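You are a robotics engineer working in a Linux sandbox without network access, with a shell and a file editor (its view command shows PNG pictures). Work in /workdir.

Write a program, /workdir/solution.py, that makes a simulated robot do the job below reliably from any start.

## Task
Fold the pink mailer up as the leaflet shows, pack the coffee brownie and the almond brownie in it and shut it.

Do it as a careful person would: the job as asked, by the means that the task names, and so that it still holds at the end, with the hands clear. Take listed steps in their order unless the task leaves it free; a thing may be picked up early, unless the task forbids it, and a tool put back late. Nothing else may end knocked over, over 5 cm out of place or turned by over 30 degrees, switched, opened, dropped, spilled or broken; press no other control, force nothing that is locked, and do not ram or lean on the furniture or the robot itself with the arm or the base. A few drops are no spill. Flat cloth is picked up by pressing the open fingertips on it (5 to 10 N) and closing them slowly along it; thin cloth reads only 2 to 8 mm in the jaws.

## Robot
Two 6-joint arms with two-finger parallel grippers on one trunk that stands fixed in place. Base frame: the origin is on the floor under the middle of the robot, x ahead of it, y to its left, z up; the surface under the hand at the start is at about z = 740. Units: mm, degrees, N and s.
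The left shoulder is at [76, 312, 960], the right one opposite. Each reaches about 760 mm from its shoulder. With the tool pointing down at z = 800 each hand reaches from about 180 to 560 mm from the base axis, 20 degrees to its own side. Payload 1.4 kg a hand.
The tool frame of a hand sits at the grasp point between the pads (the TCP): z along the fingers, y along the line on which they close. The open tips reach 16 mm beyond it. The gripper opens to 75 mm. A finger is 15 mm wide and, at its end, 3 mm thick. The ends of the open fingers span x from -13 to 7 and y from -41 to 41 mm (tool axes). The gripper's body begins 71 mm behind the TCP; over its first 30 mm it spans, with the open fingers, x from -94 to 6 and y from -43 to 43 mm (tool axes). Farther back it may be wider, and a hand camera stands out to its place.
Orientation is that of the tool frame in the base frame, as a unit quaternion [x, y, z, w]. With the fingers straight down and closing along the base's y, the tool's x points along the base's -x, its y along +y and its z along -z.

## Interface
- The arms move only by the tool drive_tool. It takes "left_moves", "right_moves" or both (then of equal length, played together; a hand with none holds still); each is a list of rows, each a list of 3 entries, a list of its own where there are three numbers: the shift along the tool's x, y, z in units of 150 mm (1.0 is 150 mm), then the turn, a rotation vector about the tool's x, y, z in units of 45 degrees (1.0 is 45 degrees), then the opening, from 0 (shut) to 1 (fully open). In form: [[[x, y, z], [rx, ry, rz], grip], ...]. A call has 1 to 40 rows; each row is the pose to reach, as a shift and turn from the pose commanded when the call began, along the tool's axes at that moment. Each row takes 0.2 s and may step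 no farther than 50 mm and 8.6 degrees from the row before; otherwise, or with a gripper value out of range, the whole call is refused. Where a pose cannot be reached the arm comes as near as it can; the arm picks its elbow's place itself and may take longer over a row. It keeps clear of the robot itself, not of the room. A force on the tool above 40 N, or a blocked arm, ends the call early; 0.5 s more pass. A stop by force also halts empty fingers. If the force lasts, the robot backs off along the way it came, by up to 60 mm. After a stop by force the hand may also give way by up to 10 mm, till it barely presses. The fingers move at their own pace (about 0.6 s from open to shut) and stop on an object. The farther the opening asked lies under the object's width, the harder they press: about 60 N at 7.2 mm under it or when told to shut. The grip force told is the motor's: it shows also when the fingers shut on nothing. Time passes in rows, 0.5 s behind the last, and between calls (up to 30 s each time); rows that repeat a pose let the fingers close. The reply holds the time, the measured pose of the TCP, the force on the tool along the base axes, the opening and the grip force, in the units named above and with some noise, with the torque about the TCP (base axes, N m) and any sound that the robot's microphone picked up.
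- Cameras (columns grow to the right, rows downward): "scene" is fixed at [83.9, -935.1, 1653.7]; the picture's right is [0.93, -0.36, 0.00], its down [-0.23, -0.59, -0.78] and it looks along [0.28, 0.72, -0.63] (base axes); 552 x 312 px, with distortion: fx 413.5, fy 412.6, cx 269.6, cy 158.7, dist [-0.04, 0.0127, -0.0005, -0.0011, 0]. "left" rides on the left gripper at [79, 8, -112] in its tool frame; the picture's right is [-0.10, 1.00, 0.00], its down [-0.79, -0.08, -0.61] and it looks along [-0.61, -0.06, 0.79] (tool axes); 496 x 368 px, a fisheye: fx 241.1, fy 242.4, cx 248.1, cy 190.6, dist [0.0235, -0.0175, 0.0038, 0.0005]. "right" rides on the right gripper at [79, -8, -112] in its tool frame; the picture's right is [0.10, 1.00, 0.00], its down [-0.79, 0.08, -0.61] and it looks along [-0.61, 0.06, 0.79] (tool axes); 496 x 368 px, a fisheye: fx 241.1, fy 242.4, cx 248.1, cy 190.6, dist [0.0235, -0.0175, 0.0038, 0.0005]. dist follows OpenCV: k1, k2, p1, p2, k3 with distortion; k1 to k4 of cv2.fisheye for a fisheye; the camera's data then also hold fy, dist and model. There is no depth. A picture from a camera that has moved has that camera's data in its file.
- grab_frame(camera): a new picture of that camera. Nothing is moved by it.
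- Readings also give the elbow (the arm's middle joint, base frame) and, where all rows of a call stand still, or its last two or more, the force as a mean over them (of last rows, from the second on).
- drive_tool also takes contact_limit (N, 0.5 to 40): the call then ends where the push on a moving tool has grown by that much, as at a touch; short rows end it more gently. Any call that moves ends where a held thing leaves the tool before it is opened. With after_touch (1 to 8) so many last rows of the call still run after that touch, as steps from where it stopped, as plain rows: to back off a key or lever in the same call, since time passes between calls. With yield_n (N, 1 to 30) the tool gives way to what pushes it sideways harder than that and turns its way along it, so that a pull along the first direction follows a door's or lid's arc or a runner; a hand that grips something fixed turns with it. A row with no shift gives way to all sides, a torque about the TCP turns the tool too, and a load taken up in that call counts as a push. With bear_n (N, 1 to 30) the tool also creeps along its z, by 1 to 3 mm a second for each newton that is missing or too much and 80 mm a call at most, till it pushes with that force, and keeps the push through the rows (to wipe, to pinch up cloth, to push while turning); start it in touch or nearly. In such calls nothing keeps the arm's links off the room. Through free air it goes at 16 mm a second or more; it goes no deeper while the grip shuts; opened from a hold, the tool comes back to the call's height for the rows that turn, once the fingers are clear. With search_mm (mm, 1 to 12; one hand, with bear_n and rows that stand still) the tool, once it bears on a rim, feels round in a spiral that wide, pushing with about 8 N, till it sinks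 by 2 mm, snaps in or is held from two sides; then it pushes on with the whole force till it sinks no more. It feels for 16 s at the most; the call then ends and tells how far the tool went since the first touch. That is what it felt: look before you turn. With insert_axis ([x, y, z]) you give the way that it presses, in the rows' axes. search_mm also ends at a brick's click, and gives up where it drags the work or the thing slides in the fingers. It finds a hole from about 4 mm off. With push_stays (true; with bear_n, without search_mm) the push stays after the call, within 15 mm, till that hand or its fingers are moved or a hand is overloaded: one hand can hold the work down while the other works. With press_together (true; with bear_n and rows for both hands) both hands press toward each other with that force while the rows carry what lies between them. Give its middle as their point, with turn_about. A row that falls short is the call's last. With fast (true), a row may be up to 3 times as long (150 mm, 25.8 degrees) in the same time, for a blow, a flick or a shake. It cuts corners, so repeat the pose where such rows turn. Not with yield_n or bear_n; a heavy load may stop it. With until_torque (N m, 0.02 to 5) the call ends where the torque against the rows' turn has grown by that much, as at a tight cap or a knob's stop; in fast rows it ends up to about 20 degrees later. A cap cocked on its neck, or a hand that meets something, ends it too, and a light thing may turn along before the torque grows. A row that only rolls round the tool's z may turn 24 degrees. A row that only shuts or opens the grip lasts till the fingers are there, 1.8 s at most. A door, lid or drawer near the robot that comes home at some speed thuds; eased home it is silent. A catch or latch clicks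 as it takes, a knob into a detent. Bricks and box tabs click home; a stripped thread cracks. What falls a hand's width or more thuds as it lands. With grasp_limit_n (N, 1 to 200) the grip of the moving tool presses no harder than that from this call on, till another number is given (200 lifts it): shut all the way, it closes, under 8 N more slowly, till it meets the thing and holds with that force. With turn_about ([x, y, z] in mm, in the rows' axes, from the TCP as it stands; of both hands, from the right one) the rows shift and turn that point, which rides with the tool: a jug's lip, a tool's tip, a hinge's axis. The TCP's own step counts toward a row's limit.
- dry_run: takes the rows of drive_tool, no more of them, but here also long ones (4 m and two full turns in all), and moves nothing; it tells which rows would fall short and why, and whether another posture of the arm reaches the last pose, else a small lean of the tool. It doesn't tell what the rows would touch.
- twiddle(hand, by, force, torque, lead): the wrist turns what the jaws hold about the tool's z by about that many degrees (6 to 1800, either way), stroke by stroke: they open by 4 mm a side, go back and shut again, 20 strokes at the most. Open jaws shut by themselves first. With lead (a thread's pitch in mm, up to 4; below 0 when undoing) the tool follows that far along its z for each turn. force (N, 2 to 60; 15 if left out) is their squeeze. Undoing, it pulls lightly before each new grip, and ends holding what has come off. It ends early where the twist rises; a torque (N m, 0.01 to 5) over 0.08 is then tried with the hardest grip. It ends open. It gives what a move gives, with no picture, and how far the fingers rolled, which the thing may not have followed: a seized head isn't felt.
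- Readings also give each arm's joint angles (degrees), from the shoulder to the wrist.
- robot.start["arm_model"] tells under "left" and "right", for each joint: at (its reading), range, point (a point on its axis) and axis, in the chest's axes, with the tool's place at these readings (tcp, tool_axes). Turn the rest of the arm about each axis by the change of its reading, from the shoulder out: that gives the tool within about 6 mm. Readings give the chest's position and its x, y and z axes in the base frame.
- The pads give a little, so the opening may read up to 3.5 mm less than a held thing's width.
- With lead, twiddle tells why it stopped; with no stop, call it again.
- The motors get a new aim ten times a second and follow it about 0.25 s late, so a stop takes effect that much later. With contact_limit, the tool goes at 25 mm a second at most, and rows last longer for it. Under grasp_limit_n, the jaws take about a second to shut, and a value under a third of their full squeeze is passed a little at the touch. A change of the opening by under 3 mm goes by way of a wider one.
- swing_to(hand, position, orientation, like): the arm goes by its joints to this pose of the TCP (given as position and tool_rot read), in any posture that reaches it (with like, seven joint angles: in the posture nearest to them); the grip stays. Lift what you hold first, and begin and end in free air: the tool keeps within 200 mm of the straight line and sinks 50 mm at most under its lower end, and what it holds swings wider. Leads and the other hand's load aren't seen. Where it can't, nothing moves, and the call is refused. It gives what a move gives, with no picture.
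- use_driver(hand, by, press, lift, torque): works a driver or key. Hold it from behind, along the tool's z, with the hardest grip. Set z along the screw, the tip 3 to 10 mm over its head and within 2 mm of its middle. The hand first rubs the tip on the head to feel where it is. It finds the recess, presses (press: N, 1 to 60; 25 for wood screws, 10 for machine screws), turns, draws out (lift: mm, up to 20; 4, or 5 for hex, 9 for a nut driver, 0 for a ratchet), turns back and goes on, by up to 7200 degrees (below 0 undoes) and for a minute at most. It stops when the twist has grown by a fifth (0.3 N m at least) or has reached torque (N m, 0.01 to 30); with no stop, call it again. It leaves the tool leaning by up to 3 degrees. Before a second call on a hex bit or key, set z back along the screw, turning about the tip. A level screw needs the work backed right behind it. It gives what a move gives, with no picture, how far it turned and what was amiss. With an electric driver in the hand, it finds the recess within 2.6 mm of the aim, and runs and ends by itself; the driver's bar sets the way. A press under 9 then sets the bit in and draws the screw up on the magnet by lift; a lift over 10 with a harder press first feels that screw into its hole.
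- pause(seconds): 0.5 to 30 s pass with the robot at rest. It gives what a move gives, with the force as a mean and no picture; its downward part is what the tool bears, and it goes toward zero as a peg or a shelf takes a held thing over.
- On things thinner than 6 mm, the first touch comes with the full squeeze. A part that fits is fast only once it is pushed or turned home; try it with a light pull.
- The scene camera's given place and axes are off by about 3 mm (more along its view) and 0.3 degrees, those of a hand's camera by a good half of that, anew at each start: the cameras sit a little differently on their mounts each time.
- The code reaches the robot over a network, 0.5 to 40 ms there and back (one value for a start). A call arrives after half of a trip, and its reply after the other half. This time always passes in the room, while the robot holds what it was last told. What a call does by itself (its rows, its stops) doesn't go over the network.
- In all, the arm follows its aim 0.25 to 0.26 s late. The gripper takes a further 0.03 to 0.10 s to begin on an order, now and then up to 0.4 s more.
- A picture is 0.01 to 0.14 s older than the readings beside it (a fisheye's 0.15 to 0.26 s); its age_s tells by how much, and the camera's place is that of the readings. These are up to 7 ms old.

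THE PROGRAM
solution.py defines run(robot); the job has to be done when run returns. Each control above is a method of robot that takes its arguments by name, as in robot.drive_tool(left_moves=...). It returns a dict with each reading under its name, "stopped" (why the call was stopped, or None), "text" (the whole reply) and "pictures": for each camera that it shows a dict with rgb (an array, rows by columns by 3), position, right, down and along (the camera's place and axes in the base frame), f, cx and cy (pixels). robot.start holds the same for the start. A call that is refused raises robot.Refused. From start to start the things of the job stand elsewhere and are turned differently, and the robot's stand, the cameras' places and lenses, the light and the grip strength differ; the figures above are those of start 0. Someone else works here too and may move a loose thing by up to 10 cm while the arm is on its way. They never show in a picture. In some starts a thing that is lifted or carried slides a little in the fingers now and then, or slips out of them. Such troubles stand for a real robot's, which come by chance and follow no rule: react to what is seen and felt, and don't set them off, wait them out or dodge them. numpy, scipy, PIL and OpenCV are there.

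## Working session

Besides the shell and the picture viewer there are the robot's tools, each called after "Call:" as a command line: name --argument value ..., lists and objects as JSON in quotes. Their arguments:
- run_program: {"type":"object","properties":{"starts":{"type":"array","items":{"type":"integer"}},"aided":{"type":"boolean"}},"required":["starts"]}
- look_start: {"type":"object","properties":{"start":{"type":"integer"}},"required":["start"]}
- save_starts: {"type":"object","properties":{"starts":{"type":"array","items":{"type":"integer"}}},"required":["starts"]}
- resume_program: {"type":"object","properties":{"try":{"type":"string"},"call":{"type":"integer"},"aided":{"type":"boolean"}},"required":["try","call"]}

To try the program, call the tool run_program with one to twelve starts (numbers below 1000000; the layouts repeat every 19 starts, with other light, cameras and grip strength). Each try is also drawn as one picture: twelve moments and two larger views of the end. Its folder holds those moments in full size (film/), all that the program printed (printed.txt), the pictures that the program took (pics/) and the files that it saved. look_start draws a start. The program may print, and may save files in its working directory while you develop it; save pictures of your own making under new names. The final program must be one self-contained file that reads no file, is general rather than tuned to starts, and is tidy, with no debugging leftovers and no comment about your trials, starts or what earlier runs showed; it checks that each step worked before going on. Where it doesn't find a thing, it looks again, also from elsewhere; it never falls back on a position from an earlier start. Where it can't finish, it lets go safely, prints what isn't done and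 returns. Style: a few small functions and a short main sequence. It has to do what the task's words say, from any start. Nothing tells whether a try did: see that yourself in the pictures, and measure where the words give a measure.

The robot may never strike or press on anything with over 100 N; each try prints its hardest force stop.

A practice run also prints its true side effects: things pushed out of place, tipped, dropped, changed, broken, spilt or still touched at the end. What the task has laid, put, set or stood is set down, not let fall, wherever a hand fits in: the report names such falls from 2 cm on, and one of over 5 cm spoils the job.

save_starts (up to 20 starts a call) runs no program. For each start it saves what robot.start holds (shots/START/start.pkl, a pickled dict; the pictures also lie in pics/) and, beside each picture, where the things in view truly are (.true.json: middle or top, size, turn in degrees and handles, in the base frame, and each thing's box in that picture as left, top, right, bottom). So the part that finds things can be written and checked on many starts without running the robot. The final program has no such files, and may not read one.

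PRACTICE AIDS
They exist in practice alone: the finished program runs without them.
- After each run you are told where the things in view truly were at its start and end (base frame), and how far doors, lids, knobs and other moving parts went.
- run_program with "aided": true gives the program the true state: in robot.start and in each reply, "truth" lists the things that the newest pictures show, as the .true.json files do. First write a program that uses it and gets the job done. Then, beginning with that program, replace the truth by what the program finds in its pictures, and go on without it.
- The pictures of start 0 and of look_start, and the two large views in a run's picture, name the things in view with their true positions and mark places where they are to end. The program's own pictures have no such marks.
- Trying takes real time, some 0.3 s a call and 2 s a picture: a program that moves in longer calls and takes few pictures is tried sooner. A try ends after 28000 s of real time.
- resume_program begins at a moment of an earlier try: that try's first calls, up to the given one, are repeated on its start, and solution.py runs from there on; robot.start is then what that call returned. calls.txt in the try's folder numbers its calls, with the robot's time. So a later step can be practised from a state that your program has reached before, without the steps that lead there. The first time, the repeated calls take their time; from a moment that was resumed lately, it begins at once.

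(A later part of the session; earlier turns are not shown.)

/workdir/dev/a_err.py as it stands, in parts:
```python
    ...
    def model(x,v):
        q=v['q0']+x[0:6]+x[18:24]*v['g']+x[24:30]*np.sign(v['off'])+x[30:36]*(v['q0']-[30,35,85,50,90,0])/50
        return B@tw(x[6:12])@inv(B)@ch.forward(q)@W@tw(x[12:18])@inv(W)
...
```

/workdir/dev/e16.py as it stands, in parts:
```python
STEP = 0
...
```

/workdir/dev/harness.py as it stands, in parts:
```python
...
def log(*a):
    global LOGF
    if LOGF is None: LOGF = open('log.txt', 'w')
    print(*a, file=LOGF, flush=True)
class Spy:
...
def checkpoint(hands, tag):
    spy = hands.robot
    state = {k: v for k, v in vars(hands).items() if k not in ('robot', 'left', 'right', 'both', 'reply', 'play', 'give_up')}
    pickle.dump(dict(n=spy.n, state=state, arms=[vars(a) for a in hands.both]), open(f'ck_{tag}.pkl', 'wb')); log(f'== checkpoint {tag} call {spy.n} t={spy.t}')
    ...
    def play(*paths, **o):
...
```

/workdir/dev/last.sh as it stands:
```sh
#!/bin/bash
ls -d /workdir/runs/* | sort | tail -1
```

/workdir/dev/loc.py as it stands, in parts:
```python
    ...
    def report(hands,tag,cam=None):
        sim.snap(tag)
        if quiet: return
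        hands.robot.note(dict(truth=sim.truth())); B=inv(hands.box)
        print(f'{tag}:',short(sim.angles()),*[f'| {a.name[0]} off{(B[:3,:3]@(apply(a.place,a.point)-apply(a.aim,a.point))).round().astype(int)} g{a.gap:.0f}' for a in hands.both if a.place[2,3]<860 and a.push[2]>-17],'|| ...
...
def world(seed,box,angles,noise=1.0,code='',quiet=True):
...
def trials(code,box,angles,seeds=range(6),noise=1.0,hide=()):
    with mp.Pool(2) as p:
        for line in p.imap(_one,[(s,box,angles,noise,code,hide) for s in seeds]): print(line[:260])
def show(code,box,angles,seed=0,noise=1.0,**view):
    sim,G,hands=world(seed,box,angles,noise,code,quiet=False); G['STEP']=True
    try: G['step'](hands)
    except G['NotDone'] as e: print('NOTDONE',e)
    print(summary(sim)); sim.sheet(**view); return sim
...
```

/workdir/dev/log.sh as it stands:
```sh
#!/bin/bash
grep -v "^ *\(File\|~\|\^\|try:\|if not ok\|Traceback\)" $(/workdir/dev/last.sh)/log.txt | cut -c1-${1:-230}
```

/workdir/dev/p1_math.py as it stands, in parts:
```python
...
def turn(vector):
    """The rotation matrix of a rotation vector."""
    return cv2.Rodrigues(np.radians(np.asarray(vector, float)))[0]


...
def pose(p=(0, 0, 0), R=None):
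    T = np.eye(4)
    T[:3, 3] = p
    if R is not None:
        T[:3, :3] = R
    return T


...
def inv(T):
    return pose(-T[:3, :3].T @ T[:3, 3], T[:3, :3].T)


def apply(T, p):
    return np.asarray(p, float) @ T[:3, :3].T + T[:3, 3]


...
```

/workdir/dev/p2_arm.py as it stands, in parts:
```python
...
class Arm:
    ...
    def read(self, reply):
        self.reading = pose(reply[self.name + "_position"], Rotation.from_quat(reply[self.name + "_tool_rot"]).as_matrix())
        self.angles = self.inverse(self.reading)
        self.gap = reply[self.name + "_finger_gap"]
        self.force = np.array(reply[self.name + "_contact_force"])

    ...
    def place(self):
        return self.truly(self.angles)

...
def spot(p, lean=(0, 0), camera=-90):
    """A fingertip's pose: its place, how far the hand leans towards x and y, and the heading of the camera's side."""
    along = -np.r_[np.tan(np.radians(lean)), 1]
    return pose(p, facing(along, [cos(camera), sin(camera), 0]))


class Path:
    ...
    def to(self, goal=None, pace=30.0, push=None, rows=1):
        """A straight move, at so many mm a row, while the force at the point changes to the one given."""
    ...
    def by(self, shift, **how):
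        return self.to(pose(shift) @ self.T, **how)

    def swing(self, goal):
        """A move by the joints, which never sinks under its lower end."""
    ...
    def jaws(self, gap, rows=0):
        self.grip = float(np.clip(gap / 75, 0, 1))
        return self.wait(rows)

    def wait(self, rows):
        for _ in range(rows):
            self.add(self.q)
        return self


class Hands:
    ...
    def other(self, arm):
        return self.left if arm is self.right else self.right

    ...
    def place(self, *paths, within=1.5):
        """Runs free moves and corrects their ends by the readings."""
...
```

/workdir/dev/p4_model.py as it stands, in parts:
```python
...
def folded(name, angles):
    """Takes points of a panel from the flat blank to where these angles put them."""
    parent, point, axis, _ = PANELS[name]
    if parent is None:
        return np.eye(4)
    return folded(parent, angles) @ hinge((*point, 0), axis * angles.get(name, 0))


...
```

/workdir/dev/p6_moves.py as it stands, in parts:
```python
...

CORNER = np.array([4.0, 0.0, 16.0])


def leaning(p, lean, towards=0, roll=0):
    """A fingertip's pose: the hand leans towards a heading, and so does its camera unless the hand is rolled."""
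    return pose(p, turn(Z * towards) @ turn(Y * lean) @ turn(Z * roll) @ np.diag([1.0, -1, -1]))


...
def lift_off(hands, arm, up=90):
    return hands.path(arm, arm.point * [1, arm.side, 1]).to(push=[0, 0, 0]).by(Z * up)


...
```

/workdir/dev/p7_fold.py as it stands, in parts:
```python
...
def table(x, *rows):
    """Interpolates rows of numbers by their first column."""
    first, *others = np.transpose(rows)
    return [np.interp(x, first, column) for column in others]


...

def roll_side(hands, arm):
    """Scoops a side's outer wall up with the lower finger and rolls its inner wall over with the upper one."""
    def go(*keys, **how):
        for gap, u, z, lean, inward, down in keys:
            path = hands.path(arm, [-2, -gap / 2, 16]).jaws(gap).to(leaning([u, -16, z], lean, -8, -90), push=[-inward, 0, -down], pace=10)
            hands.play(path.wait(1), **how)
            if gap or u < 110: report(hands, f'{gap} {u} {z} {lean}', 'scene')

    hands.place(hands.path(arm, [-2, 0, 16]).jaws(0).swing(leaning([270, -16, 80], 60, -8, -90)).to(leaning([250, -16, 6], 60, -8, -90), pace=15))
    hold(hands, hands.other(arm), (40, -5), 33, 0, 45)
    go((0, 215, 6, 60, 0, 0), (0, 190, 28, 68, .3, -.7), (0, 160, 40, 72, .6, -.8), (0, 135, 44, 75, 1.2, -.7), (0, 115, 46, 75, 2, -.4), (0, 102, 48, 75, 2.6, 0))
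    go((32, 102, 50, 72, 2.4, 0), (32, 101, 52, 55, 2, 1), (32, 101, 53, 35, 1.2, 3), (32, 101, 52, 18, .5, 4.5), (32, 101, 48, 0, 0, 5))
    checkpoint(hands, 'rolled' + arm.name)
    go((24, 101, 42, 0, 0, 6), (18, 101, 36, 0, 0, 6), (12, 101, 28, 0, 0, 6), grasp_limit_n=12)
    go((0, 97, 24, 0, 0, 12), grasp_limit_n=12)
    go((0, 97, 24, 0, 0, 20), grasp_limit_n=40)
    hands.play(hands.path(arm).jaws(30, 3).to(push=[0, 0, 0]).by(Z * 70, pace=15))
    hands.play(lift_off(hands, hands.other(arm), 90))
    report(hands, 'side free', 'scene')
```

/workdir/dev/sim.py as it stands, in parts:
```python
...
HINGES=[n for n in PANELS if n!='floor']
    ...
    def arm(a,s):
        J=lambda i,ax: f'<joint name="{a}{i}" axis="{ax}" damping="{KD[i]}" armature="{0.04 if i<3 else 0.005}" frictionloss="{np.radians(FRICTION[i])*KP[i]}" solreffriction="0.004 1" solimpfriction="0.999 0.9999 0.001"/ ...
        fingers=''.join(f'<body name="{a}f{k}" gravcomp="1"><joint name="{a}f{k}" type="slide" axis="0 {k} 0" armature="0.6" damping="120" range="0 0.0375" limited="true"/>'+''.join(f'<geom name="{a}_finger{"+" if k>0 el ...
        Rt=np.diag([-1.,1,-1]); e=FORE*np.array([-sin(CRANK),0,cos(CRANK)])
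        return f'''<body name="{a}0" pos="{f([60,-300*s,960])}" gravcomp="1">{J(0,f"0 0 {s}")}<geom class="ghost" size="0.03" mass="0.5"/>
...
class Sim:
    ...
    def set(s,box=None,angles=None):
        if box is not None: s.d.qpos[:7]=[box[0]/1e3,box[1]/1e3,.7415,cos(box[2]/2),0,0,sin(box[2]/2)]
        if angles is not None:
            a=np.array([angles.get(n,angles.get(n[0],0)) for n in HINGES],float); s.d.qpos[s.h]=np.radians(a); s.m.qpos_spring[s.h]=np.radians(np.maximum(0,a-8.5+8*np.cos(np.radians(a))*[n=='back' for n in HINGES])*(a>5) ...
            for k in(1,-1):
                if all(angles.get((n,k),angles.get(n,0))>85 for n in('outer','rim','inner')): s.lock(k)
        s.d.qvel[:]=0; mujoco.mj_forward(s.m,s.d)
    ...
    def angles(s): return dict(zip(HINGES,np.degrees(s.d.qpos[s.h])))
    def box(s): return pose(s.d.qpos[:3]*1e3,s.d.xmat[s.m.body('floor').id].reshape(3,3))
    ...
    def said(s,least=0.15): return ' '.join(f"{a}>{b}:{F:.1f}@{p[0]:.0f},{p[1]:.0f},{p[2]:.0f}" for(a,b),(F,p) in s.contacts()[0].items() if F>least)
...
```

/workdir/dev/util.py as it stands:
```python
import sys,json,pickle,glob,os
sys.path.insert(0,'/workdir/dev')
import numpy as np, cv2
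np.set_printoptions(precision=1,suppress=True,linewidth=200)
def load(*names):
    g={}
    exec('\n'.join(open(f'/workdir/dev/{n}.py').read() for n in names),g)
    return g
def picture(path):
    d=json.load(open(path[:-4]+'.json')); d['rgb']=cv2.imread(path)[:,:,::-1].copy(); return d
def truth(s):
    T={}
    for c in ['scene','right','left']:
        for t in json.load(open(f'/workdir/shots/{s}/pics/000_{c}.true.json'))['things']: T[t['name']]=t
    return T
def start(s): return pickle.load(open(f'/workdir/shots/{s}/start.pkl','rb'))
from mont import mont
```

```bash
cd /workdir
python3 - <<'E'
s=open('/workdir/dev/p7_fold.py').read()
i=s.index('def roll_side')
s=s[:i]+'''def press_ears(hands, arm):
    """Pulls the front and back walls upright: the fingers' slopes bear on this side's ears and close."""
    def at(gap):
        return leaning([u, v * gap / 75, *table(gap, (0, 47), (20, 54), (40, 62), (60, 67), (75, 70))], 42, 0, 180)

    corners = [apply(folded((wall + " ear", arm.side), hands.angles), [arm.side * 153.2, end * 107.5, 0]) for wall, end in ENDS]
    u, v, _ = np.mean(corners, 0) * [arm.side, 1, 1]
    hands.place(hands.path(arm, SLOPE).jaws(75).swing(pose([20, 0, 70]) @ at(75)).to(pose(Z * 12) @ at(75), pace=15), within=2.5)
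    path = hands.path(arm, SLOPE).to(at(75), pace=3).to(push=-Z * 7).wait(1)
    if STEP: hands.play(path); report(hands, 'on ears', 'scene'); path = hands.path(arm, SLOPE)
    for gap in range(70, -1, -5):
        path.jaws(gap).to(at(gap), push=-Z * (15 - gap / 10))
        if STEP and gap % 20 == 0: hands.play(path); report(hands, f'gap {gap}', 'scene'); path = hands.path(arm, SLOPE)
    hands.play(path.to(push=-Z * 18).wait(1), grasp_limit_n=20)
    report(hands, 'ears pressed', 'scene')


def roll_side(hands, arm):
    """Scoops a side's outer wall up with the lower finger and rolls its inner wall over with the upper one."""
    def at(u, z, lean):
        return pose([u, -8, z], turn(Y * lean) @ spot([0, 0, 0], (0, -20))[:3, :3])

    def go(*keys, **how):
        for gap, u, z, lean, inward, down in keys:
            path = hands.path(arm, [-2, -gap / 2, 16]).jaws(gap).to(at(u, z, lean), push=[-inward, 0, -down], pace=10)
            hands.play(path.wait(1), **how)
            if gap or u < 110: report(hands, f'{gap} {u} {z} {lean}', 'scene')

    hands.place(hands.path(arm, [-2, 0, 16]).jaws(0).swing(at(270, 80, 60)).to(at(255, 30, 60)), within=3)
    hands.place(hands.path(arm, [-2, 0, 16]).to(at(245, 6, 60), pace=6))
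    go((0, 215, 6, 60, 0, 0), (0, 190, 28, 68, .3, -.7), (0, 160, 40, 72, .6, -.8), (0, 135, 44, 75, 1.2, -.7), (0, 115, 46, 75, 2, -.4), (0, 102, 46, 75, 2.6, 0))
    go((32, 102, 48, 72, 2.6, 0), (32, 101, 50, 55, 2.4, 1), (32, 101, 51, 35, 2, 3), (32, 101, 50, 18, 1.5, 4.5), (32, 101, 46, 0, 1, 5))
    checkpoint(hands, 'rolled' + arm.name)
    go((24, 101, 40, 0, 1, 5), (18, 101, 34, 0, 1, 4), (12, 101, 28, 0, 0, 4), grasp_limit_n=12)
    go((0, 97, 24, 0, 0, 6), grasp_limit_n=12)
    go((0, 97, 24, 0, 0, 14), grasp_limit_n=40)
    hands.play(hands.path(arm).to(push=[0, 0, 0]).jaws(30, 3).by(Z * 70, pace=15))
    hands.play(lift_off(hands, hands.other(arm), 70))
    report(hands, 'side free', 'scene')
'''
open('/workdir/dev/p7_fold.py','w').write(s)
s=open('/workdir/dev/p6_moves.py').read()
s=s.replace("CORNER = np.array([4.0, 0.0, 16.0])","CORNER, SLOPE = np.array([4.0, 0.0, 16.0]), np.array([-38.0, 0.0, -15.0])\nENDS = ((\"front\", -1), (\"back\", 1))")
open('/workdir/dev/p6_moves.py','w').write(s)
E
cat > /tmp/a3.py <<'E'
import sys; sys.path.insert(0,'/workdir/dev')
from loc import *
code='''
def step(hands): press_ears(hands,hands.left); roll_side(hands,hands.right)
'''
show(code,(436,-2,-90),{'back':56,'inner':16,'front':65,'front ear':89,'back ear':80},eye=(-100,-560,330),at=(0,0,65),size=(300,220),span=480)
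E
python3 /tmp/a3.py | sed 's/ Linner=..//; s/_finger//g; s/front_ear/FE/g; s/back_ear/BE/g' | cut -c1-260
```

```text
on ears: F=65 B=55 RFE=89 RBE=80 Rinner=16 LFE=89 LBE=80 | l off[-1  1  0] g75 || l-1>LBE:7.4@-103,44,70
gap 60: F=65 B=62 RFE=89 RBE=80 Rinner=16 LFE=89 LBE=79 | l off[-1  2  0] g60 || l+1>LFE:1.8@-94,-32,67 l-1>LBE:8.9@-102,46,68
gap 40: F=70 B=71 lid=-3 RFE=89 RBE=80 Rinner=16 LFE=89 LBE=79 | l off[-2  3  2] g40 || l+1>LFE:4.8@-97,-23,63 l-1>LBE:8.5@-102,36,65
gap 20: F=64 B=90 RFE=89 RBE=80 Rinner=16 LFE=90 LBE=77 | l off[-3 -4 -2] g19 || l+1>LFE:5.6@-96,-22,52 l-1>LBE:11.1@-104,16,52
gap 0: F=63 B=92 RFE=89 RBE=80 Rinner=15 LFE=89 LBE=75 | l off[-6 -2 -3] g-1 || RBE>Router:4.7@103,4,1 LBE>Louter:8.8@-108,5,1 l-1>LBE:14.7@-108,4,44
ears pressed: F=63 B=92 RFE=89 RBE=80 Rinner=15 LFE=89 LBE=75 || RBE>Router:6.2@103,4,1 LBE>Louter:9.8@-108,4,1 l-1>LBE:16.6@-108,4,44
0 102 46 75: F=71 B=67 lid=-7 RFE=89 RBE=80 Router=33 Rrim=-4 LFE=85 LBE=77 Louter=10 | r off[-2 -3 -1] g-1 || l+1>LFE:3.6@-102,-9,24 l+2>LFE:3.5@-102,-18,52 l+3>LFE:3.5@-102,-18,52 l-2>LBE:6.3@-107,20,48 l-3>LBE:6.3@-107,20,48 r+0>Router:1.2@117,-17,10
32 102 48 72: F=65 B=51 lid=-7 RFE=89 RBE=80 Router=29 Rrim=-4 LFE=85 LBE=78 Louter=20 | r off[-1 -1 -1] g32 || r+0>Router:3.3@116,-16,8
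32 101 50 55: F=65 B=51 lid=-7 RFE=89 RBE=80 Router=57 Rrim=-4 LFE=85 LBE=78 Louter=15 | r off[ 8 -2 -7] g32 || r+0>Router:4.6@110,-16,15
32 101 51 35: F=65 B=51 lid=-7 RFE=89 RBE=80 Router=71 Rrim=-4 LFE=85 LBE=78 Louter=10 | r off[ 17  -4 -15] g32 || l+1>LFE:3.7@-101,-10,28 r+0>Router:4.2@106,-16,17
32 101 50 18: F=67 B=51 lid=-7 RFE=89 RBE=88 Router=88 Rinner=4 LFE=84 LBE=78 Louter=7 | r off[ 17  -7 -13] g32 || l+1>LFE:6.3@-102,-10,26 l+2>LFE:0.8@-102,-10,26 RBE>Router:0.5@98,19,40 r+0>Router:1.8@101,-16,19 r+2>Rinner:0.8@103,-33,73 r+3>Rinner:0.8@103,-3
32 101 46 0: F=69 B=51 lid=-7 RFE=124 RBE=112 Router=104 Rrim=6 Rinner=4 LFE=83 LBE=77 Louter=6 | r off[ 16 -11 -11] g32 || RFE>Router:2.1@81,-61,61 l+1>LFE:7.0@-103,-9,25 l+2>LFE:1.5@-103,-9,25 RBE>Rinner:0.9@79,59,68 l-2>LBE:6.9@-106,19,39 r+2>Rinner:1.9@81,
24 101 40 0: F=69 B=51 lid=-7 RFE=119 RBE=108 Router=102 Rrim=7 Rinner=4 LFE=83 LBE=76 Louter=6 | r off[ 14 -11 -12] g24 || RFE>Router:1.4@84,-61,62 l+1>LFE:6.8@-103,-9,24 l+2>LFE:0.5@-103,-9,25 RBE>Rinner:0.6@82,59,69 l-2>LBE:6.3@-108,19,38 r+2>Rinner:1.5@84,
18 101 34 0: F=69 B=52 lid=-7 RFE=114 RBE=105 Router=99 Rrim=8 Rinner=9 LFE=83 LBE=75 Louter=6 | r off[ 11 -11 -10] g18 || RFE>Router:1.5@87,-61,62 l+1>LFE:7.3@-104,-9,24 RBE>Rinner:1.0@84,59,69 l-2>LBE:6.6@-108,19,38 r_body>Rinner:0.4@71,-45,102 r+2>Rinner:1.
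12 101 28 0: F=69 B=52 lid=-7 RFE=106 RBE=101 Router=96 Rrim=11 Rinner=13 LFE=83 LBE=75 Louter=6 | r off[  9 -11  -6] g12 || RFE>Rrim:0.7@89,-60,65 l+1>LFE:8.1@-104,-9,24 RBE>Rinner:0.6@87,59,69 l-2>LBE:7.8@-108,19,38 r+2>Rrim:1.1@91,-33,70 r_body>Rinner:0.6@7
0 97 24 0: F=69 B=52 lid=-7 RFE=94 RBE=96 Router=91 Rrim=19 Rinner=22 LFE=82 LBE=75 Louter=6 | r off[  9 -12  -9] g-1 || RFE>Rrim:0.4@94,-51,68 l+1>LFE:9.0@-104,-9,24 RBE>Rinner:0.6@90,44,72 l-2>LBE:8.8@-108,19,38 r+3>Rrim:2.0@96,-36,70 r_body>Rinner:1.5@74,-4
0 97 24 0: F=70 B=52 lid=-7 RFE=97 RBE=99 Router=92 Rrim=23 Rinner=30 LFE=82 LBE=75 Louter=6 | r off[ 13 -23 -22] g-1 || RFE>Rrim:0.5@92,-51,68 l+1>LFE:9.4@-104,-9,24 RBE>Rinner:0.7@87,45,72 l-2>LBE:9.0@-109,19,38 r+3>Rrim:2.5@97,-46,64 r_body>Rinner:3.3@78,-5
side free: F=61 B=47 lid=-7 RFE=89 RBE=80 Router=68 Rrim=9 Rinner=15 LFE=89 LBE=80 | r off[ 5 -3 -1] g30 || r+2>Rinner:0.2@121,-17,127 r+3>Rinner:0.2@121,-17,127
F=61 B=47 lid=-7 RFE=89 RBE=80 Router=68 Rrim=9 Rinner=15 LFE=89 LBE=80 | moved -56,-20,-13   t45  | l>LBE:22 l>LFE:11 r>Rinner:4 r>Rrim:5 r_body>Rinner:15 r>Router:6 l>floor:16
```

```bash
cd /workdir && python3 - <<'E'
s=open('/workdir/dev/p7_fold.py').read()
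i=s.index('def press_ears'); j=s.index('def roll_side')
s=s[:i]+'''def press_ears(hands, arm):
    """Pulls the front and back walls upright: the fingers' slopes bear on this side's ears and close."""
    def at(z):
        return leaning([u, 0, z], 42, 0, 180)

    def draw(gaps, heights, force):
        path = hands.path(arm, SLOPE).to(at(heights[0]), pace=3).to(push=-Z * 6).wait(1)
        for gap, z, push in np.linspace((gaps[0], heights[0], 6), (gaps[1], heights[1], force), int((gaps[0] - gaps[1]) / 5) + 1):
            path.jaws(gap).to(at(z), push=-Z * push)
        hands.play(path.wait(1), grasp_limit_n=20)
        report(hands, 'ears pressed', 'scene')

    u = np.mean([apply(folded((wall + " ear", arm.side), hands.angles), [arm.side * 145, end * 107, 0])[0] for wall, end in ENDS]) * arm.side
    hands.place(hands.path(arm, SLOPE).jaws(75).swing(pose([20, 0, 70]) @ at(70)).to(at(82), pace=15), within=2.5)
    draw((75, 30), (70, 62), 9)
    hands.place(hands.path(arm, SLOPE).to(at(76), push=[0, 0, 0], pace=8).jaws(60, 2), within=2.5)
    report(hands, 'between', 'scene')
    draw((60, 10), (66, 54), 18)


'''+s[j:]
open('/workdir/dev/p7_fold.py','w').write(s)
s=open('/workdir/dev/p6_moves.py').read()
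s=s.replace("np.array([-38.0, 0.0, -15.0])","np.array([-45.0, 0.0, -22.0])")
open('/workdir/dev/p6_moves.py','w').write(s)
E
cat > /tmp/a3.py <<'E'
import sys; sys.path.insert(0,'/workdir/dev')
from loc import *
code='''
def step(hands): press_ears(hands,hands.left)
'''
show(code,(436,-2,-90),{'back':56,'inner':16,'front':65,'front ear':89,'back ear':80},eye=(-100,-560,330),at=(0,0,65),size=(300,220),span=480)
trials(code,(436,-2,-90),{'back':56,'inner':16,'front':65,'front ear':89,'back ear':80},range(1,9))
E
python3 /tmp/a3.py | sed 's/ [LR]inner=..//g; s/_finger//g; s/front_ear/FE/g; s/back_ear/BE/g' | cut -c1-260
```

```text
ears pressed: F=73 B=72 RFE=89 RBE=80 LFE=89 LBE=79 | l off[-2  1  0] g30 || l+1>LFE:3.4@-94,-25,62 l-2>LBE:6.9@-103,29,63
between: F=65 B=51 lid=-4 RFE=89 RBE=80 LFE=88 LBE=78 | l off[0 1 1] g60 || 
ears pressed: F=79 B=77 lid=-5 RFE=89 RBE=80 LFE=87 LBE=78 || l+1>LFE:4.9@-96,-18,58 l+2>LFE:5.8@-99,-19,58 l-2>LBE:12.2@-106,17,58
F=79 B=77 lid=-5 RFE=89 RBE=80 LFE=87 LBE=78 | moved 0,0,-0   t17  | l>LBE:14 l>LFE:6
1: F=92 B=55 lid=-5 RFE=89 RBE=78 LFE=75 LBE=67 | moved 1,-7,1   t17  | l>LBE:12 l>LFE:12
2: F=92 B=49 lid=-6 RFE=89 RBE=82 LFE=81 LBE=75 | moved 0,-4,0   t17  | l>LBE:10 l>LFE:10
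3: F=92 B=52 lid=-6 RFE=89 RBE=78 LFE=82 LBE=77 | moved 0,-7,1   t17  | l>LBE:11 l>LFE:13
4: F=92 B=54 lid=-6 RFE=89 RBE=80 LFE=79 LBE=80 | moved 1,-5,1   t17  | l>LBE:11 l>LFE:12
5: F=76 B=76 lid=-5 RFE=89 RBE=79 LFE=88 LBE=79 | moved 0,0,-0   t17  | l>LBE:14 l>LFE:10
6: F=92 B=47 lid=-5 RFE=89 RBE=81 LFE=82 LBE=79 | moved 0,-4,0   t17  | l>LBE:10 l>LFE:10
7: F=90 B=49 lid=-6 RFE=89 RBE=80 LFE=82 LBE=79 | moved 1,-5,1   t17  | l>LBE:11 l>LFE:8
8: F=91 B=52 lid=-6 RFE=89 RBE=83 LFE=77 LBE=68 | moved 0,-8,1   t17  | l>LBE:12 l>LFE:10
```

```bash
cd /workdir && python3 - <<'E'
s=open('/workdir/dev/p7_fold.py').read()
s=s.replace("""    hands.place(hands.path(arm, SLOPE).to(at(76), push=[0, 0, 0], pace=8).jaws(60, 2), within=2.5)
""","""    hands.play(hands.path(arm, SLOPE).to(at(80), push=[0, 0, 0], pace=8).wait(1))
    hands.place(hands.path(arm, SLOPE).jaws(60, 2), within=2.5)
""").replace("draw((75, 30), (70, 62), 9)","draw((75, 25), (70, 61), 9)").replace("draw((60, 10), (66, 54), 18)","draw((60, 0), (66, 53), 18)")
open('/workdir/dev/p7_fold.py','w').write(s)
E
python3 /tmp/a3.py | sed 's/ [LR]inner=..//g; s/_finger//g; s/front_ear/FE/g; s/back_ear/BE/g' | cut -c1-260
```

```text
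ears pressed: F=74 B=73 RFE=89 RBE=80 LFE=89 LBE=79 | l off[-2  1  1] g25 || l+1>LFE:3.6@-94,-22,61 l-2>LBE:6.9@-103,26,62
between: F=65 B=50 lid=-4 RFE=89 RBE=80 LFE=88 LBE=79 | l off[0 2 1] g60 || 
ears pressed: F=68 B=55 lid=-7 RFE=89 RBE=80 LFE=72 LBE=70 || l+2>LFE:4.7@-111,-11,24 l-2>LBE:6.4@-114,19,35
F=68 B=55 lid=-7 RFE=89 RBE=80 LFE=72 LBE=70 | moved 8,-13,4   t18  | l>LBE:11 l>LFE:8 l>floor:3
1: F=66 B=54 lid=-6 RFE=88 RBE=78 LFE=72 LBE=63 | moved 11,-14,5   t18  | l>LBE:11 l>LFE:11 l>floor:8
2: F=67 B=49 lid=-6 RFE=89 RBE=82 LFE=76 LBE=72 | moved 6,-13,5   t18  | l>LBE:10 l>LFE:11 l>floor:4
3: F=64 B=53 lid=-5 RFE=89 RBE=78 LFE=71 LBE=65 | moved 10,-17,4   t18  | l>LBE:17 l>LFE:12 l>floor:7
4: F=92 B=49 lid=-6 RFE=89 RBE=80 LFE=79 LBE=81 | moved 1,-7,1   t18  | l>LBE:9 l>LFE:15
5: F=80 B=80 lid=-5 RFE=89 RBE=79 LFE=86 LBE=78 | moved 0,0,-0   t18  | l>LBE:15 l>LFE:11
6: F=66 B=44 lid=-4 RFE=89 RBE=81 LFE=78 LBE=78 | moved 5,-15,4   t18  | l>LBE:9 l>LFE:9 l>floor:7
7: F=64 B=47 lid=-5 RFE=89 RBE=80 LFE=76 LBE=76 | moved 4,-13,4   t18  | l>LBE:9 l>LFE:18 l>floor:2
8: F=65 B=52 lid=-6 RFE=89 RBE=83 LFE=71 LBE=59 | moved 12,-20,3   t18  | l>LBE:10 l>LFE:11 l>floor:6
```

```bash
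cd /workdir && python3 - <<'E'
s=open('/workdir/dev/sim.py').read()
s=s.replace("""            for k in(1,-1):
                if all(angles""","""            for n in('front','back'):
                if angles.get(n,0)>48: s.m.qpos_spring[s.h[HINGES.index(n)]]=np.radians(65+2*(n=='back'))
            for k in(1,-1):
                if all(angles""")
open('/workdir/dev/sim.py','w').write(s)
E
python3 /tmp/a3.py | sed 's/ [LR]inner=..//g; s/_finger//g; s/front_ear/FE/g; s/back_ear/BE/g' | cut -c1-260
```

```text
ears pressed: F=78 B=76 lid=-3 RFE=89 RBE=80 LFE=89 LBE=79 | l off[-2 -1 -1] g25 || l+1>LFE:4.3@-94,-24,60 l-2>LBE:6.2@-103,24,61
between: F=74 B=72 lid=-3 RFE=89 RBE=80 LFE=87 LBE=79 | l off[0 2 1] g60 || 
ears pressed: F=92 B=88 RFE=89 RBE=80 LFE=84 LBE=78 || RFE>floor:5.6@96,-3,1 LFE>Louter:2.1@-99,-3,1 l+1>LFE:4.2@-100,-13,50 l+2>LFE:9.0@-101,-13,50 l-2>LBE:5.1@-105,10,50
F=92 B=88 RFE=89 RBE=80 LFE=84 LBE=78 | moved 0,0,-0   t18  | l>LBE:10 l>LFE:10
1: F=92 B=87 RFE=89 RBE=78 LFE=82 LBE=73 | moved 0,0,-0   t18  | l>LBE:13 l>LFE:9
2: F=92 B=89 RFE=89 RBE=82 LFE=84 LBE=75 | moved 0,-0,-0   t18  | l>LBE:11 l>LFE:9
3: F=92 B=70 lid=-3 RFE=89 RBE=78 LFE=84 LBE=78 | moved 0,-2,0   t18  | l>LBE:10 l>LFE:15
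4: F=92 B=88 lid=-3 RFE=89 RBE=80 LFE=84 LBE=80 | moved 0,-0,-0   t18  | l>LBE:11 l>LFE:12
5: F=86 B=92 lid=-3 RFE=89 RBE=79 LFE=86 LBE=78 | moved 0,0,-0   t17  | l>LBE:14 l>LFE:5
6: F=92 B=87 RFE=89 RBE=81 LFE=84 LBE=78 | moved 0,0,-0   t18  | l>LBE:10 l>LFE:10
7: F=92 B=88 RFE=89 RBE=80 LFE=84 LBE=79 | moved 0,-0,-0   t18  | l>LBE:11 l>LFE:12
8: F=92 B=88 RFE=89 RBE=83 LFE=83 LBE=73 | moved 0,-0,-0   t18  | l>LBE:11 l>LFE:14
```

```bash
cd /workdir && python3 - <<'E'
s=open('/workdir/dev/p7_fold.py').read()
i=s.index('def press_ears')
s=s[:i]+'''def sideways(p, lean):
    """A pose with the jaws closing across a side wall, pitched away from the lid."""
    return pose(p, turn(Y * lean) @ turn(X * 20) @ leaning(p, 0, -90)[:3, :3])


def seat(hands, arm, wall):
    """Bears down on an ear with the flank of the fingers till its wall stands upright."""
    def at(angle):
        ear = (wall + " ear", 1)
        return sideways(apply(folded(ear, {wall: angle, ear: hands.angles[ear[0], arm.side]}), [150, ENDS[wall] * 109, 0]), 68)

    first = hands.angles[wall]
    hands.place(hands.path(arm, FLANK).jaws(0).swing(pose([30, 0, 50]) @ at(first)).to(pose(Z * 14) @ at(first), pace=15), within=3)
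    path = hands.path(arm, FLANK).to(at(first), pace=4).to(push=-Z * 4).wait(1)
    for angle, force in np.linspace((first, 4), (90, 11), 6):
        path.to(at(angle), push=-Z * force, pace=5)
    hands.play(path.wait(1))
    report(hands, wall + ' seated', 'scene')


def clamp_ears(hands, arm):
    """Takes both ears of a side lightly, so that each wall stays where it is put, and holds the floor down."""
    def at(z):
        return sideways([97, -4, z], 0)

    hands.place(hands.path(arm, PAD).jaws(46).swing(at(120)).to(at(30), pace=20))
    hands.play(hands.path(arm, PAD).to(at(7), pace=4).jaws(0, 6), grasp_limit_n=4)
    hands.play(hands.path(arm, PAD).to(at(1.5), pace=1.5).to(push=-Z * 16).wait(1))
    report(hands, 'clamped', 'scene')


def square_walls(hands, arm):
    other = hands.other(arm)
    seat(hands, arm, "back")
    clamp_ears(hands, other)
    hands.play(lift_off(hands, arm, 45))
    seat(hands, arm, "front")
    hands.play(hands.path(other, PAD).wait(3), grasp_limit_n=30)
    hands.play(lift_off(hands, arm, 45).by(X * 90))
    report(hands, 'squared', 'scene')


def roll_side(hands, arm):
    """Scoops a side's outer wall up with the lower finger and rolls its inner wall over with the upper one."""
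    def at(u, z, lean):
        return sideways([u, -8, z], lean)

    def go(*keys, **how):
        for gap, u, z, lean, inward, down in keys:
            path = hands.path(arm, [-2, -gap / 2, 16]).jaws(gap).to(at(u, z, lean), push=[-inward, 0, -down], pace=10)
            hands.play(path.wait(1), **how)
            if gap or u < 110: report(hands, f'{gap} {u} {z} {lean}', 'scene')

    hands.place(hands.path(arm, PAD).jaws(0).swing(at(270, 80, 60)).to(at(255, 30, 60)), within=3)
    hands.place(hands.path(arm, PAD).to(at(245, 6, 60), pace=6))
    go((0, 215, 6, 60, 0, 0), (0, 190, 28, 68, .3, -.7), (0, 160, 40, 72, .6, -.8), (0, 135, 44, 75, 1.2, -.7), (0, 115, 46, 75, 2, -.4), (0, 102, 46, 75, 2.6, 0))
    go((32, 102, 48, 72, 2.6, 0), (32, 101, 50, 55, 2.4, 1), (32, 101, 51, 35, 2, 3), (32, 101, 50, 18, 1.5, 4.5), (32, 101, 46, 0, 1, 5))
    checkpoint(hands, 'rolled' + arm.name)
    go((24, 101, 40, 0, 1, 5), (18, 101, 34, 0, 1, 4), (12, 101, 28, 0, 0, 4), grasp_limit_n=12)
    go((0, 97, 24, 0, 0, 6), grasp_limit_n=12)
    go((0, 97, 24, 0, 0, 14), grasp_limit_n=40)


def let_go(hands, *arms):
    hands.play(*[hands.path(arm, PAD).to(push=[0, 0, 0]).wait(1).jaws(36, 3) for arm in arms])
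    hands.play(*[lift_off(hands, arm, 90) for arm in arms])
    report(hands, 'free', 'scene')
'''
open('/workdir/dev/p7_fold.py','w').write(s)
s=open('/workdir/dev/p6_moves.py').read()
i=s.index('CORNER, SLOPE'); j=s.index('def leaning')
s=s[:i]+'''PAD, CORNER, FLANK = np.array([(-2.0, 0, 16), (4, 0, 16), (-12, -7, -6)])
ENDS = {"front": -1, "back": 1}


'''+s[j:]
open('/workdir/dev/p6_moves.py','w').write(s)
E
cat > /tmp/a3.py <<'E'
import sys; sys.path.insert(0,'/workdir/dev')
from loc import *
code='''
def step(hands): square_walls(hands,hands.right); roll_side(hands,hands.right); let_go(hands,*hands.both)
'''
show(code,(436,-2,-90),{'back':56,'inner':16,'front':65,'front ear':89,'back ear':80},eye=(100,-560,330),at=(0,0,65),size=(300,220),span=480)
E
cat > dev/f.sh <<'E'
#!/bin/bash
sed 's/ Linner=1.//g; s/_finger//g; s/front_ear/FE/g; s/back_ear/BE/g; s/[LR][FB]E=9[01] //g; s/[LR][FB]E=89 //g' | cut -c1-${1:-240}
E
chmod +x dev/f.sh; python3 /tmp/a3.py | dev/f.sh
```

```text
back seated: F=65 B=92 RBE=78 Rinner=15 LBE=80 | r off[ 0 -3  2] g-2 || RBE>Router:3.3@105,4,1 r-1>RBE:11.2@105,16,52 LBE>Louter:2.3@-103,4,1
clamped: F=65 B=92 lid=-7 RBE=80 Rinner=14 LFE=86 LBE=86 | l off[-3  1  2] g4 | r off[-2 -3  1] g-2 || LBE>floor:4.2@-97,3,1 l+3>LFE:0.3@-100,-29,66 RBE>Router:2.6@103,4,1 r-1>RBE:11.2@104,15,51 LBE>Louter:3.3@-98,3,1 l+1>LBE:4.5@-100,2,44 
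front seated: F=79 B=70 lid=-5 RFE=101 RBE=80 Rinner=14 LFE=86 LBE=86 | l off[-2  2  2] g4 | r off[-9 -8 16] g-2 || r-1>RFE:14.9@89,-35,63 l+2>LFE:3.6@-100,-13,56 l-3>LFE:5.3@-96,-37,64 l+2>LBE:0.4@-100,23,63 l+0>Louter:4.1@-100,-14,1
squared: F=79 B=70 lid=-5 RBE=80 Rinner=14 | l off[1 3 2] g3 | r off[1 3 2] g-1 || l+0>LFE:6.9@-97,-12,16 l+1>LFE:7.8@-97,-15,29 l+2>LFE:8.4@-97,-16,48 l+3>LFE:4.2@-97,-29,58 l-0>LFE:5.8@-94,-12,16 l-1>LFE:7.1@-94,-15,29 l-2>LFE:8.2@-94,-18
0 102 46 75: F=80 B=69 lid=-6 Router=90 Rrim=4 Rinner=11 | l off[0 5 2] g3 | r off[-2 -2  6] g-1 || l+0>LFE:8.2@-97,-11,16 l+1>LFE:8.1@-97,-15,28 l+2>LFE:7.8@-97,-16,47 l+3>LFE:4.0@-97,-28,58 l-0>LFE:5.1@-94,-11,16 l-1>LFE:7.1@-94,-15,28 l-
32 102 48 72: F=80 B=69 lid=-6 RFE=95 RBE=93 Router=91 Rinner=10 | l off[0 5 2] g3 | r off[  8  -2 -14] g32 || RFE>Router:2.3@95,-61,62 l+1>LFE:2.3@-96,-10,41 l+2>LFE:10.6@-96,-15,56 l+3>LFE:9.1@-96,-26,60 l-0>LFE:9.5@-93,-16,12 l-1>LFE:8.6
32 101 50 55: F=80 B=69 lid=-6 RFE=118 RBE=104 Router=96 Rinner=10 | l off[0 5 2] g3 | r off[ 13  -2 -10] g32 || RFE>Router:4.1@91,-61,62 l+0>LFE:2.2@-96,-5,17 l+1>LFE:4.7@-96,-8,31 l+2>LFE:6.7@-96,-15,56 l+3>LFE:5.8@-96,-27,60 l-0>LFE:7.2@
32 101 51 35: F=80 B=69 lid=-6 RFE=132 RBE=114 Router=99 Rinner=10 | l off[-1  5  2] g3 | r off[15  2 -4] g32 || RFE>Router:5.9@91,-61,35 l+0>LFE:10.5@-96,-11,16 l+1>LFE:9.0@-96,-15,29 l+2>LFE:4.6@-96,-16,47 l-1>LFE:4.7@-93,-14,28 l-2>LFE:1
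32 101 50 18: F=80 B=69 lid=-6 RFE=118 RBE=105 Router=96 Rinner=8 LBE=92 | l off[-2  6  2] g3 | r off[23  3 -3] g32 || RFE>Router:3.3@90,-61,62 l+0>LFE:7.5@-95,-11,16 l+1>LFE:7.5@-95,-15,28 l+2>LFE:7.2@-95,-16,47 l+3>LFE:3.4@-95,-28,58 l-0>
32 101 46 0: F=79 B=69 lid=-6 RFE=131 RBE=113 Router=99 Rrim=14 Rinner=10 LBE=92 | l off[-2  6  2] g3 | r off[22  3  6] g32 || RFE>Router:6.4@91,-61,35 l+0>LFE:8.1@-95,-11,16 l+1>LFE:7.8@-95,-14,28 l+2>LFE:6.6@-95,-16,47 l+3>LFE:2.6@-95,-28
24 101 40 0: F=79 B=69 lid=-6 RFE=124 RBE=109 Router=97 Rrim=16 Rinner=9 LBE=92 | l off[-2  6  2] g3 | r off[18  3  7] g24 || RFE>Router:4.2@89,-61,62 l+0>LFE:8.5@-95,-11,16 l+1>LFE:8.3@-95,-14,29 l+2>LFE:7.5@-95,-16,48 l+3>LFE:2.9@-95,-28,
18 101 34 0: F=79 B=69 lid=-6 RFE=117 RBE=106 Router=96 Rrim=17 Rinner=8 LBE=92 | l off[-2  6  2] g3 | r off[15  3  8] g18 || RFE>Router:2.9@91,-61,62 l+0>LFE:6.2@-95,-5,18 l+1>LFE:6.1@-95,-8,31 l+2>LFE:5.5@-95,-11,48 l+3>LFE:3.8@-95,-26,60
12 101 28 0: F=79 B=69 lid=-7 RFE=112 RBE=103 Router=95 Rrim=17 Rinner=10 LBE=92 | l off[-2  6  2] g3 | r off[11  3 11] g12 || RFE>Router:2.4@92,-61,62 l+0>LFE:6.6@-95,-5,18 l+1>LFE:6.3@-95,-8,31 l+2>LFE:5.3@-95,-11,48 l+3>LFE:3.2@-95,-26,6
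0 97 24 0: F=79 B=69 lid=-7 RFE=103 RBE=98 Router=93 Rrim=21 Rinner=16 LBE=92 | l off[-2  6  2] g3 | r off[14 -4 -2] g-1 || RFE>Router:1.5@94,-61,62 l+0>LFE:5.5@-95,-5,18 l+1>LFE:5.5@-95,-8,31 l+2>LFE:5.3@-95,-11,48 l+3>LFE:3.9@-95,-26,60 l
0 97 24 0: F=79 B=69 lid=-7 RFE=103 RBE=99 Router=93 Rrim=21 Rinner=16 LBE=92 | l off[-2  6  2] g3 | r off[14 -4 -3] g-2 || RFE>Router:2.5@94,-61,62 l+0>LFE:6.9@-95,-11,16 l+1>LFE:6.8@-95,-14,28 l+2>LFE:6.5@-95,-16,47 l+3>LFE:3.1@-95,-28,58
free: F=67 B=63 lid=-4 RBE=80 Router=50 Rrim=9 Rinner=15 LBE=80 Louter=3 | l off[0 5 6] g36 || 
F=67 B=63 lid=-4 RBE=80 Router=50 Rrim=9 Rinner=15 LBE=80 Louter=3 | moved -104,-54,-21   t58  | r>RBE:16 l>tuck:23 l>LBE:8 l>LFE:17 l>floor:21 l>Louter:14 r>RFE:16 r>Rinner:6 r>Rrim:11 r>Router:18
```

```bash
cd /workdir && python3 - <<'E'
s=open('/workdir/dev/p7_fold.py').read()
i=s.index('def seat'); j=s.index('def roll_side')
open('/workdir/dev/old_seat.txt','w').write(s[i:j])
s=s[:i]+'''def press_ears(hands, arm):
    """Pulls the front and back walls upright: the fingers' slopes bear on this side's ears and close."""
    def at(z):
        return leaning([u, 0, z], 42, 0, 180)

    u = np.mean([apply(folded((wall + " ear", arm.side), hands.angles), [arm.side * 136, end * 112, 0])[0] for wall, end in ENDS.items()]) * arm.side
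    path = hands.path(arm, SLOPE).jaws(75).swing(pose([60, -20, 50]) @ at(70))
    for top, force, last in ((70, 9, 30), (67, 18, LAST)):
        hands.place(path.to(at(top + 12), push=[0, 0, 0], pace=15).wait(1), within=2.5)
        path = hands.path(arm, SLOPE).jaws(75, 2).to(at(top), pace=3).to(push=-Z * 6).wait(1)
        for gap, z, push in np.linspace((75, top, 6), (last, 60, force), 11):
            path.jaws(gap).to(at(z), push=-Z * push)
        hands.play(path.wait(1), grasp_limit_n=20)
        report(hands, 'ears pressed', 'scene')
        path = hands.path(arm, SLOPE)


'''+s[j:]
open('/workdir/dev/p7_fold.py','w').write(s+'LAST=22\n')
s=open('/workdir/dev/p6_moves.py').read()
s=s.replace("PAD, CORNER, FLANK = np.array([(-2.0, 0, 16), (4, 0, 16), (-12, -7, -6)])","PAD, CORNER, SLOPE = np.array([(-2.0, 0, 16), (4, 0, 16), (-45, 0, -22)])")
open('/workdir/dev/p6_moves.py','w').write(s)
E
cat > /tmp/a3.py <<'E'
import sys; sys.path.insert(0,'/workdir/dev')
from loc import *
code='''
def step(hands): press_ears(hands,hands.left)
'''
show(code,(436,-2,-90),{'back':56,'inner':16,'front':65,'front ear':89,'back ear':80},eye=(-100,-560,330),at=(0,0,65),size=(300,220),span=480)
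for last in(22,12): trials(code+f'LAST={last}',(436,-2,-90),{'back':56,'inner':16,'front':65,'front ear':89,'back ear':80},range(1,9))
E
python3 /tmp/a3.py | sed 's/ Rinner=1.//' | dev/f.sh
```

```text
ears pressed: F=77 B=75 lid=-3 RBE=80 LBE=80 | l off[-1 -1  1] g30 || l+1>LFE:4.3@-94,-27,61 l-2>LBE:7.0@-102,27,62
ears pressed: F=92 B=80 lid=-5 RBE=80 LFE=85 LBE=77 || RFE>floor:3.2@96,-3,1 LFE>Louter:1.1@-99,-3,1 l+1>LFE:10.3@-96,-28,58 l+2>LFE:4.1@-97,-28,59 l-2>LBE:4.1@-105,19,57
F=92 B=80 lid=-5 RBE=80 LFE=85 LBE=77 | moved 0,0,-0   t18  | l>LBE:9 l>LFE:10
1: F=92 B=77 lid=-4 RBE=78 LFE=84 LBE=76 | moved 0,1,-0   t17  | l>LBE:10 l>LFE:11
2: F=92 B=80 lid=-5 RBE=82 LFE=85 LBE=75 | moved 0,0,-0   t17 limit1 | l>LBE:10 l>LFE:12
3: F=92 B=72 lid=-3 RBE=78 LFE=85 LBE=79 | moved 0,1,-0   t18  | l>LBE:8 l>LFE:18
4: F=92 B=83 lid=-4 RBE=80 LFE=84 LBE=80 | moved 0,0,-0   t17  | l>LBE:9 l>LFE:14
5: F=82 B=92 lid=-3 RBE=79 LFE=86 LBE=77 | moved 0,0,-0   t17  | l>LBE:13 l>LFE:8
6: F=92 B=80 lid=-4 RBE=81 LFE=86 LBE=80 | moved 0,0,-0   t17  | l>LBE:9 l>LFE:11
7: F=92 B=80 lid=-4 RBE=80 LFE=84 LBE=80 | moved 0,0,-0   t17  | l>LBE:9 l>LFE:8
8: F=92 B=79 lid=-4 RBE=83 LFE=84 LBE=75 | moved 0,0,-0   t18  | l>LBE:9 l>LFE:13
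1: F=92 B=70 lid=-3 RBE=78 LFE=84 LBE=76 | moved 0,1,-0   t17  | l>LBE:10 l>LFE:12
2: F=92 B=71 lid=-5 RBE=82 LFE=85 LBE=76 | moved 0,0,-0   t17 limit1 | l>LBE:10 l>LFE:13
3: F=92 B=72 lid=-3 RBE=78 LFE=85 LBE=80 | moved 0,1,-0   t18  | l>LBE:8 l>LFE:18
4: F=92 B=71 lid=-5 RBE=80 LFE=84 LBE=81 | moved 0,0,-0   t17  | l>LBE:9 l>LFE:18
5: F=85 B=92 lid=-4 RBE=79 LFE=85 LBE=77 | moved 0,0,-0   t17  | l>LBE:11 l>LFE:9
6: F=92 B=70 lid=-5 RBE=81 LFE=86 LBE=80 | moved 0,0,-0   t17  | l>LBE:9 l>LFE:14
7: F=92 B=71 lid=-5 RBE=80 LFE=85 LBE=80 | moved 0,0,-0   t17  | l>LBE:9 l>LFE:10
8: F=92 B=72 lid=-4 RBE=83 LFE=85 LBE=75 | moved 0,1,-0   t18  | l>LBE:9 l>LFE:16
```

```bash
cd /workdir && cat > /tmp/a4.py <<'E'
import sys; sys.path.insert(0,'/workdir/dev')
from loc import *
code='''
def step(hands): press_ears(hands,hands.left)
'''
sim,G,hands=world(0,(436,-2,-90),{'back':72,'inner':0,'front':73,'front ear':89,'back ear':80},code=code)
run=sim.run
def tr(*a,**k):
    r=run(*a,**k); s=sim.said()
    if s:
        T=inv(sim.box())@pose(sim.d.body('ltool').xpos*1e3,sim.d.body('ltool').xmat.reshape(3,3)); A=sim.angles()
        print(f"F{A['front']:.0f} B{A['back']:.0f} g{sim.d.qpos[sim.g['left']]*2e3:.0f}",apply(T,[-45,0,-22]),'y',T[:3,1]*57,s)
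    return r
sim.run=tr
G['report']=lambda *a: sys.exit()
G['step'](hands)
E
python3 /tmp/a4.py | dev/f.sh 200
```

```text
F73 B71 g75 [-100.3   -1.5   67. ] y [  0.1 -57.    0.4] l-2>LBE:2.5@-99,48,67
F73 B70 g75 [-100.3   -1.2   67. ] y [  0.1 -57.    0.3] l-2>LBE:5.9@-99,48,67
F73 B70 g75 [-100.3   -0.9   66.9] y [  0.1 -57.    0.2] l-2>LBE:5.7@-99,49,67
F73 B70 g75 [-100.3   -0.8   66.9] y [  0.1 -57.    0.1] l+1>LFE:0.4@-94,-47,67 l-2>LBE:5.6@-99,49,67
F74 B72 g70 [-100.4   -0.8   66.5] y [  0.2 -57.    0.2] l+1>LFE:3.4@-94,-46,66 l-2>LBE:3.8@-99,47,67
F76 B73 g66 [-100.6   -0.9   66. ] y [  0.2 -57.    0.2] l+1>LFE:3.1@-94,-44,66 l-2>LBE:4.5@-100,44,66
F78 B74 g61 [-100.7   -1.    65.5] y [  0.3 -57.    0.3] l+1>LFE:3.7@-94,-42,65 l-2>LBE:4.0@-100,42,65
F79 B75 g57 [-100.7   -1.1   64.9] y [  0.3 -57.    0.3] l+1>LFE:3.6@-94,-40,65 l-2>LBE:4.3@-100,40,65
F81 B76 g52 [-100.8   -1.2   64.1] y [  0.4 -57.    0.4] l+1>LFE:3.6@-94,-38,64 l-2>LBE:4.9@-100,37,64
F81 B77 g48 [-100.8   -1.1   63.3] y [  0.4 -57.    0.4] l+1>LFE:3.6@-94,-36,63 l-2>LBE:5.5@-100,35,63
F81 B78 g43 [-100.8   -1.    62.5] y [  0.4 -57.    0.4] l+1>LFE:3.9@-94,-33,62 l-2>LBE:5.8@-100,33,62
F82 B79 g39 [-100.8   -1.1   61.6] y [  0.4 -57.    0.4] l+1>LFE:4.3@-94,-31,62 l-2>LBE:6.0@-100,30,62
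F83 B81 g34 [-100.8   -1.1   60.6] y [  0.4 -57.    0.4] l+1>LFE:4.6@-94,-29,61 l-2>LBE:6.2@-100,28,61
F84 B82 g30 [-100.8   -1.1   59.5] y [  0.4 -57.    0.4] l+1>LFE:5.0@-97,-27,60 l-2>LBE:6.2@-100,26,60
F84 B82 g30 [-100.8   -1.1   59.5] y [  0.4 -57.    0.4] l+1>LFE:4.9@-97,-27,60 l-2>LBE:6.2@-100,26,60
F84 B82 g30 [-100.8   -1.1   59.5] y [  0.4 -57.    0.4] l+1>LFE:4.7@-97,-27,60 l-2>LBE:6.3@-100,26,60
```

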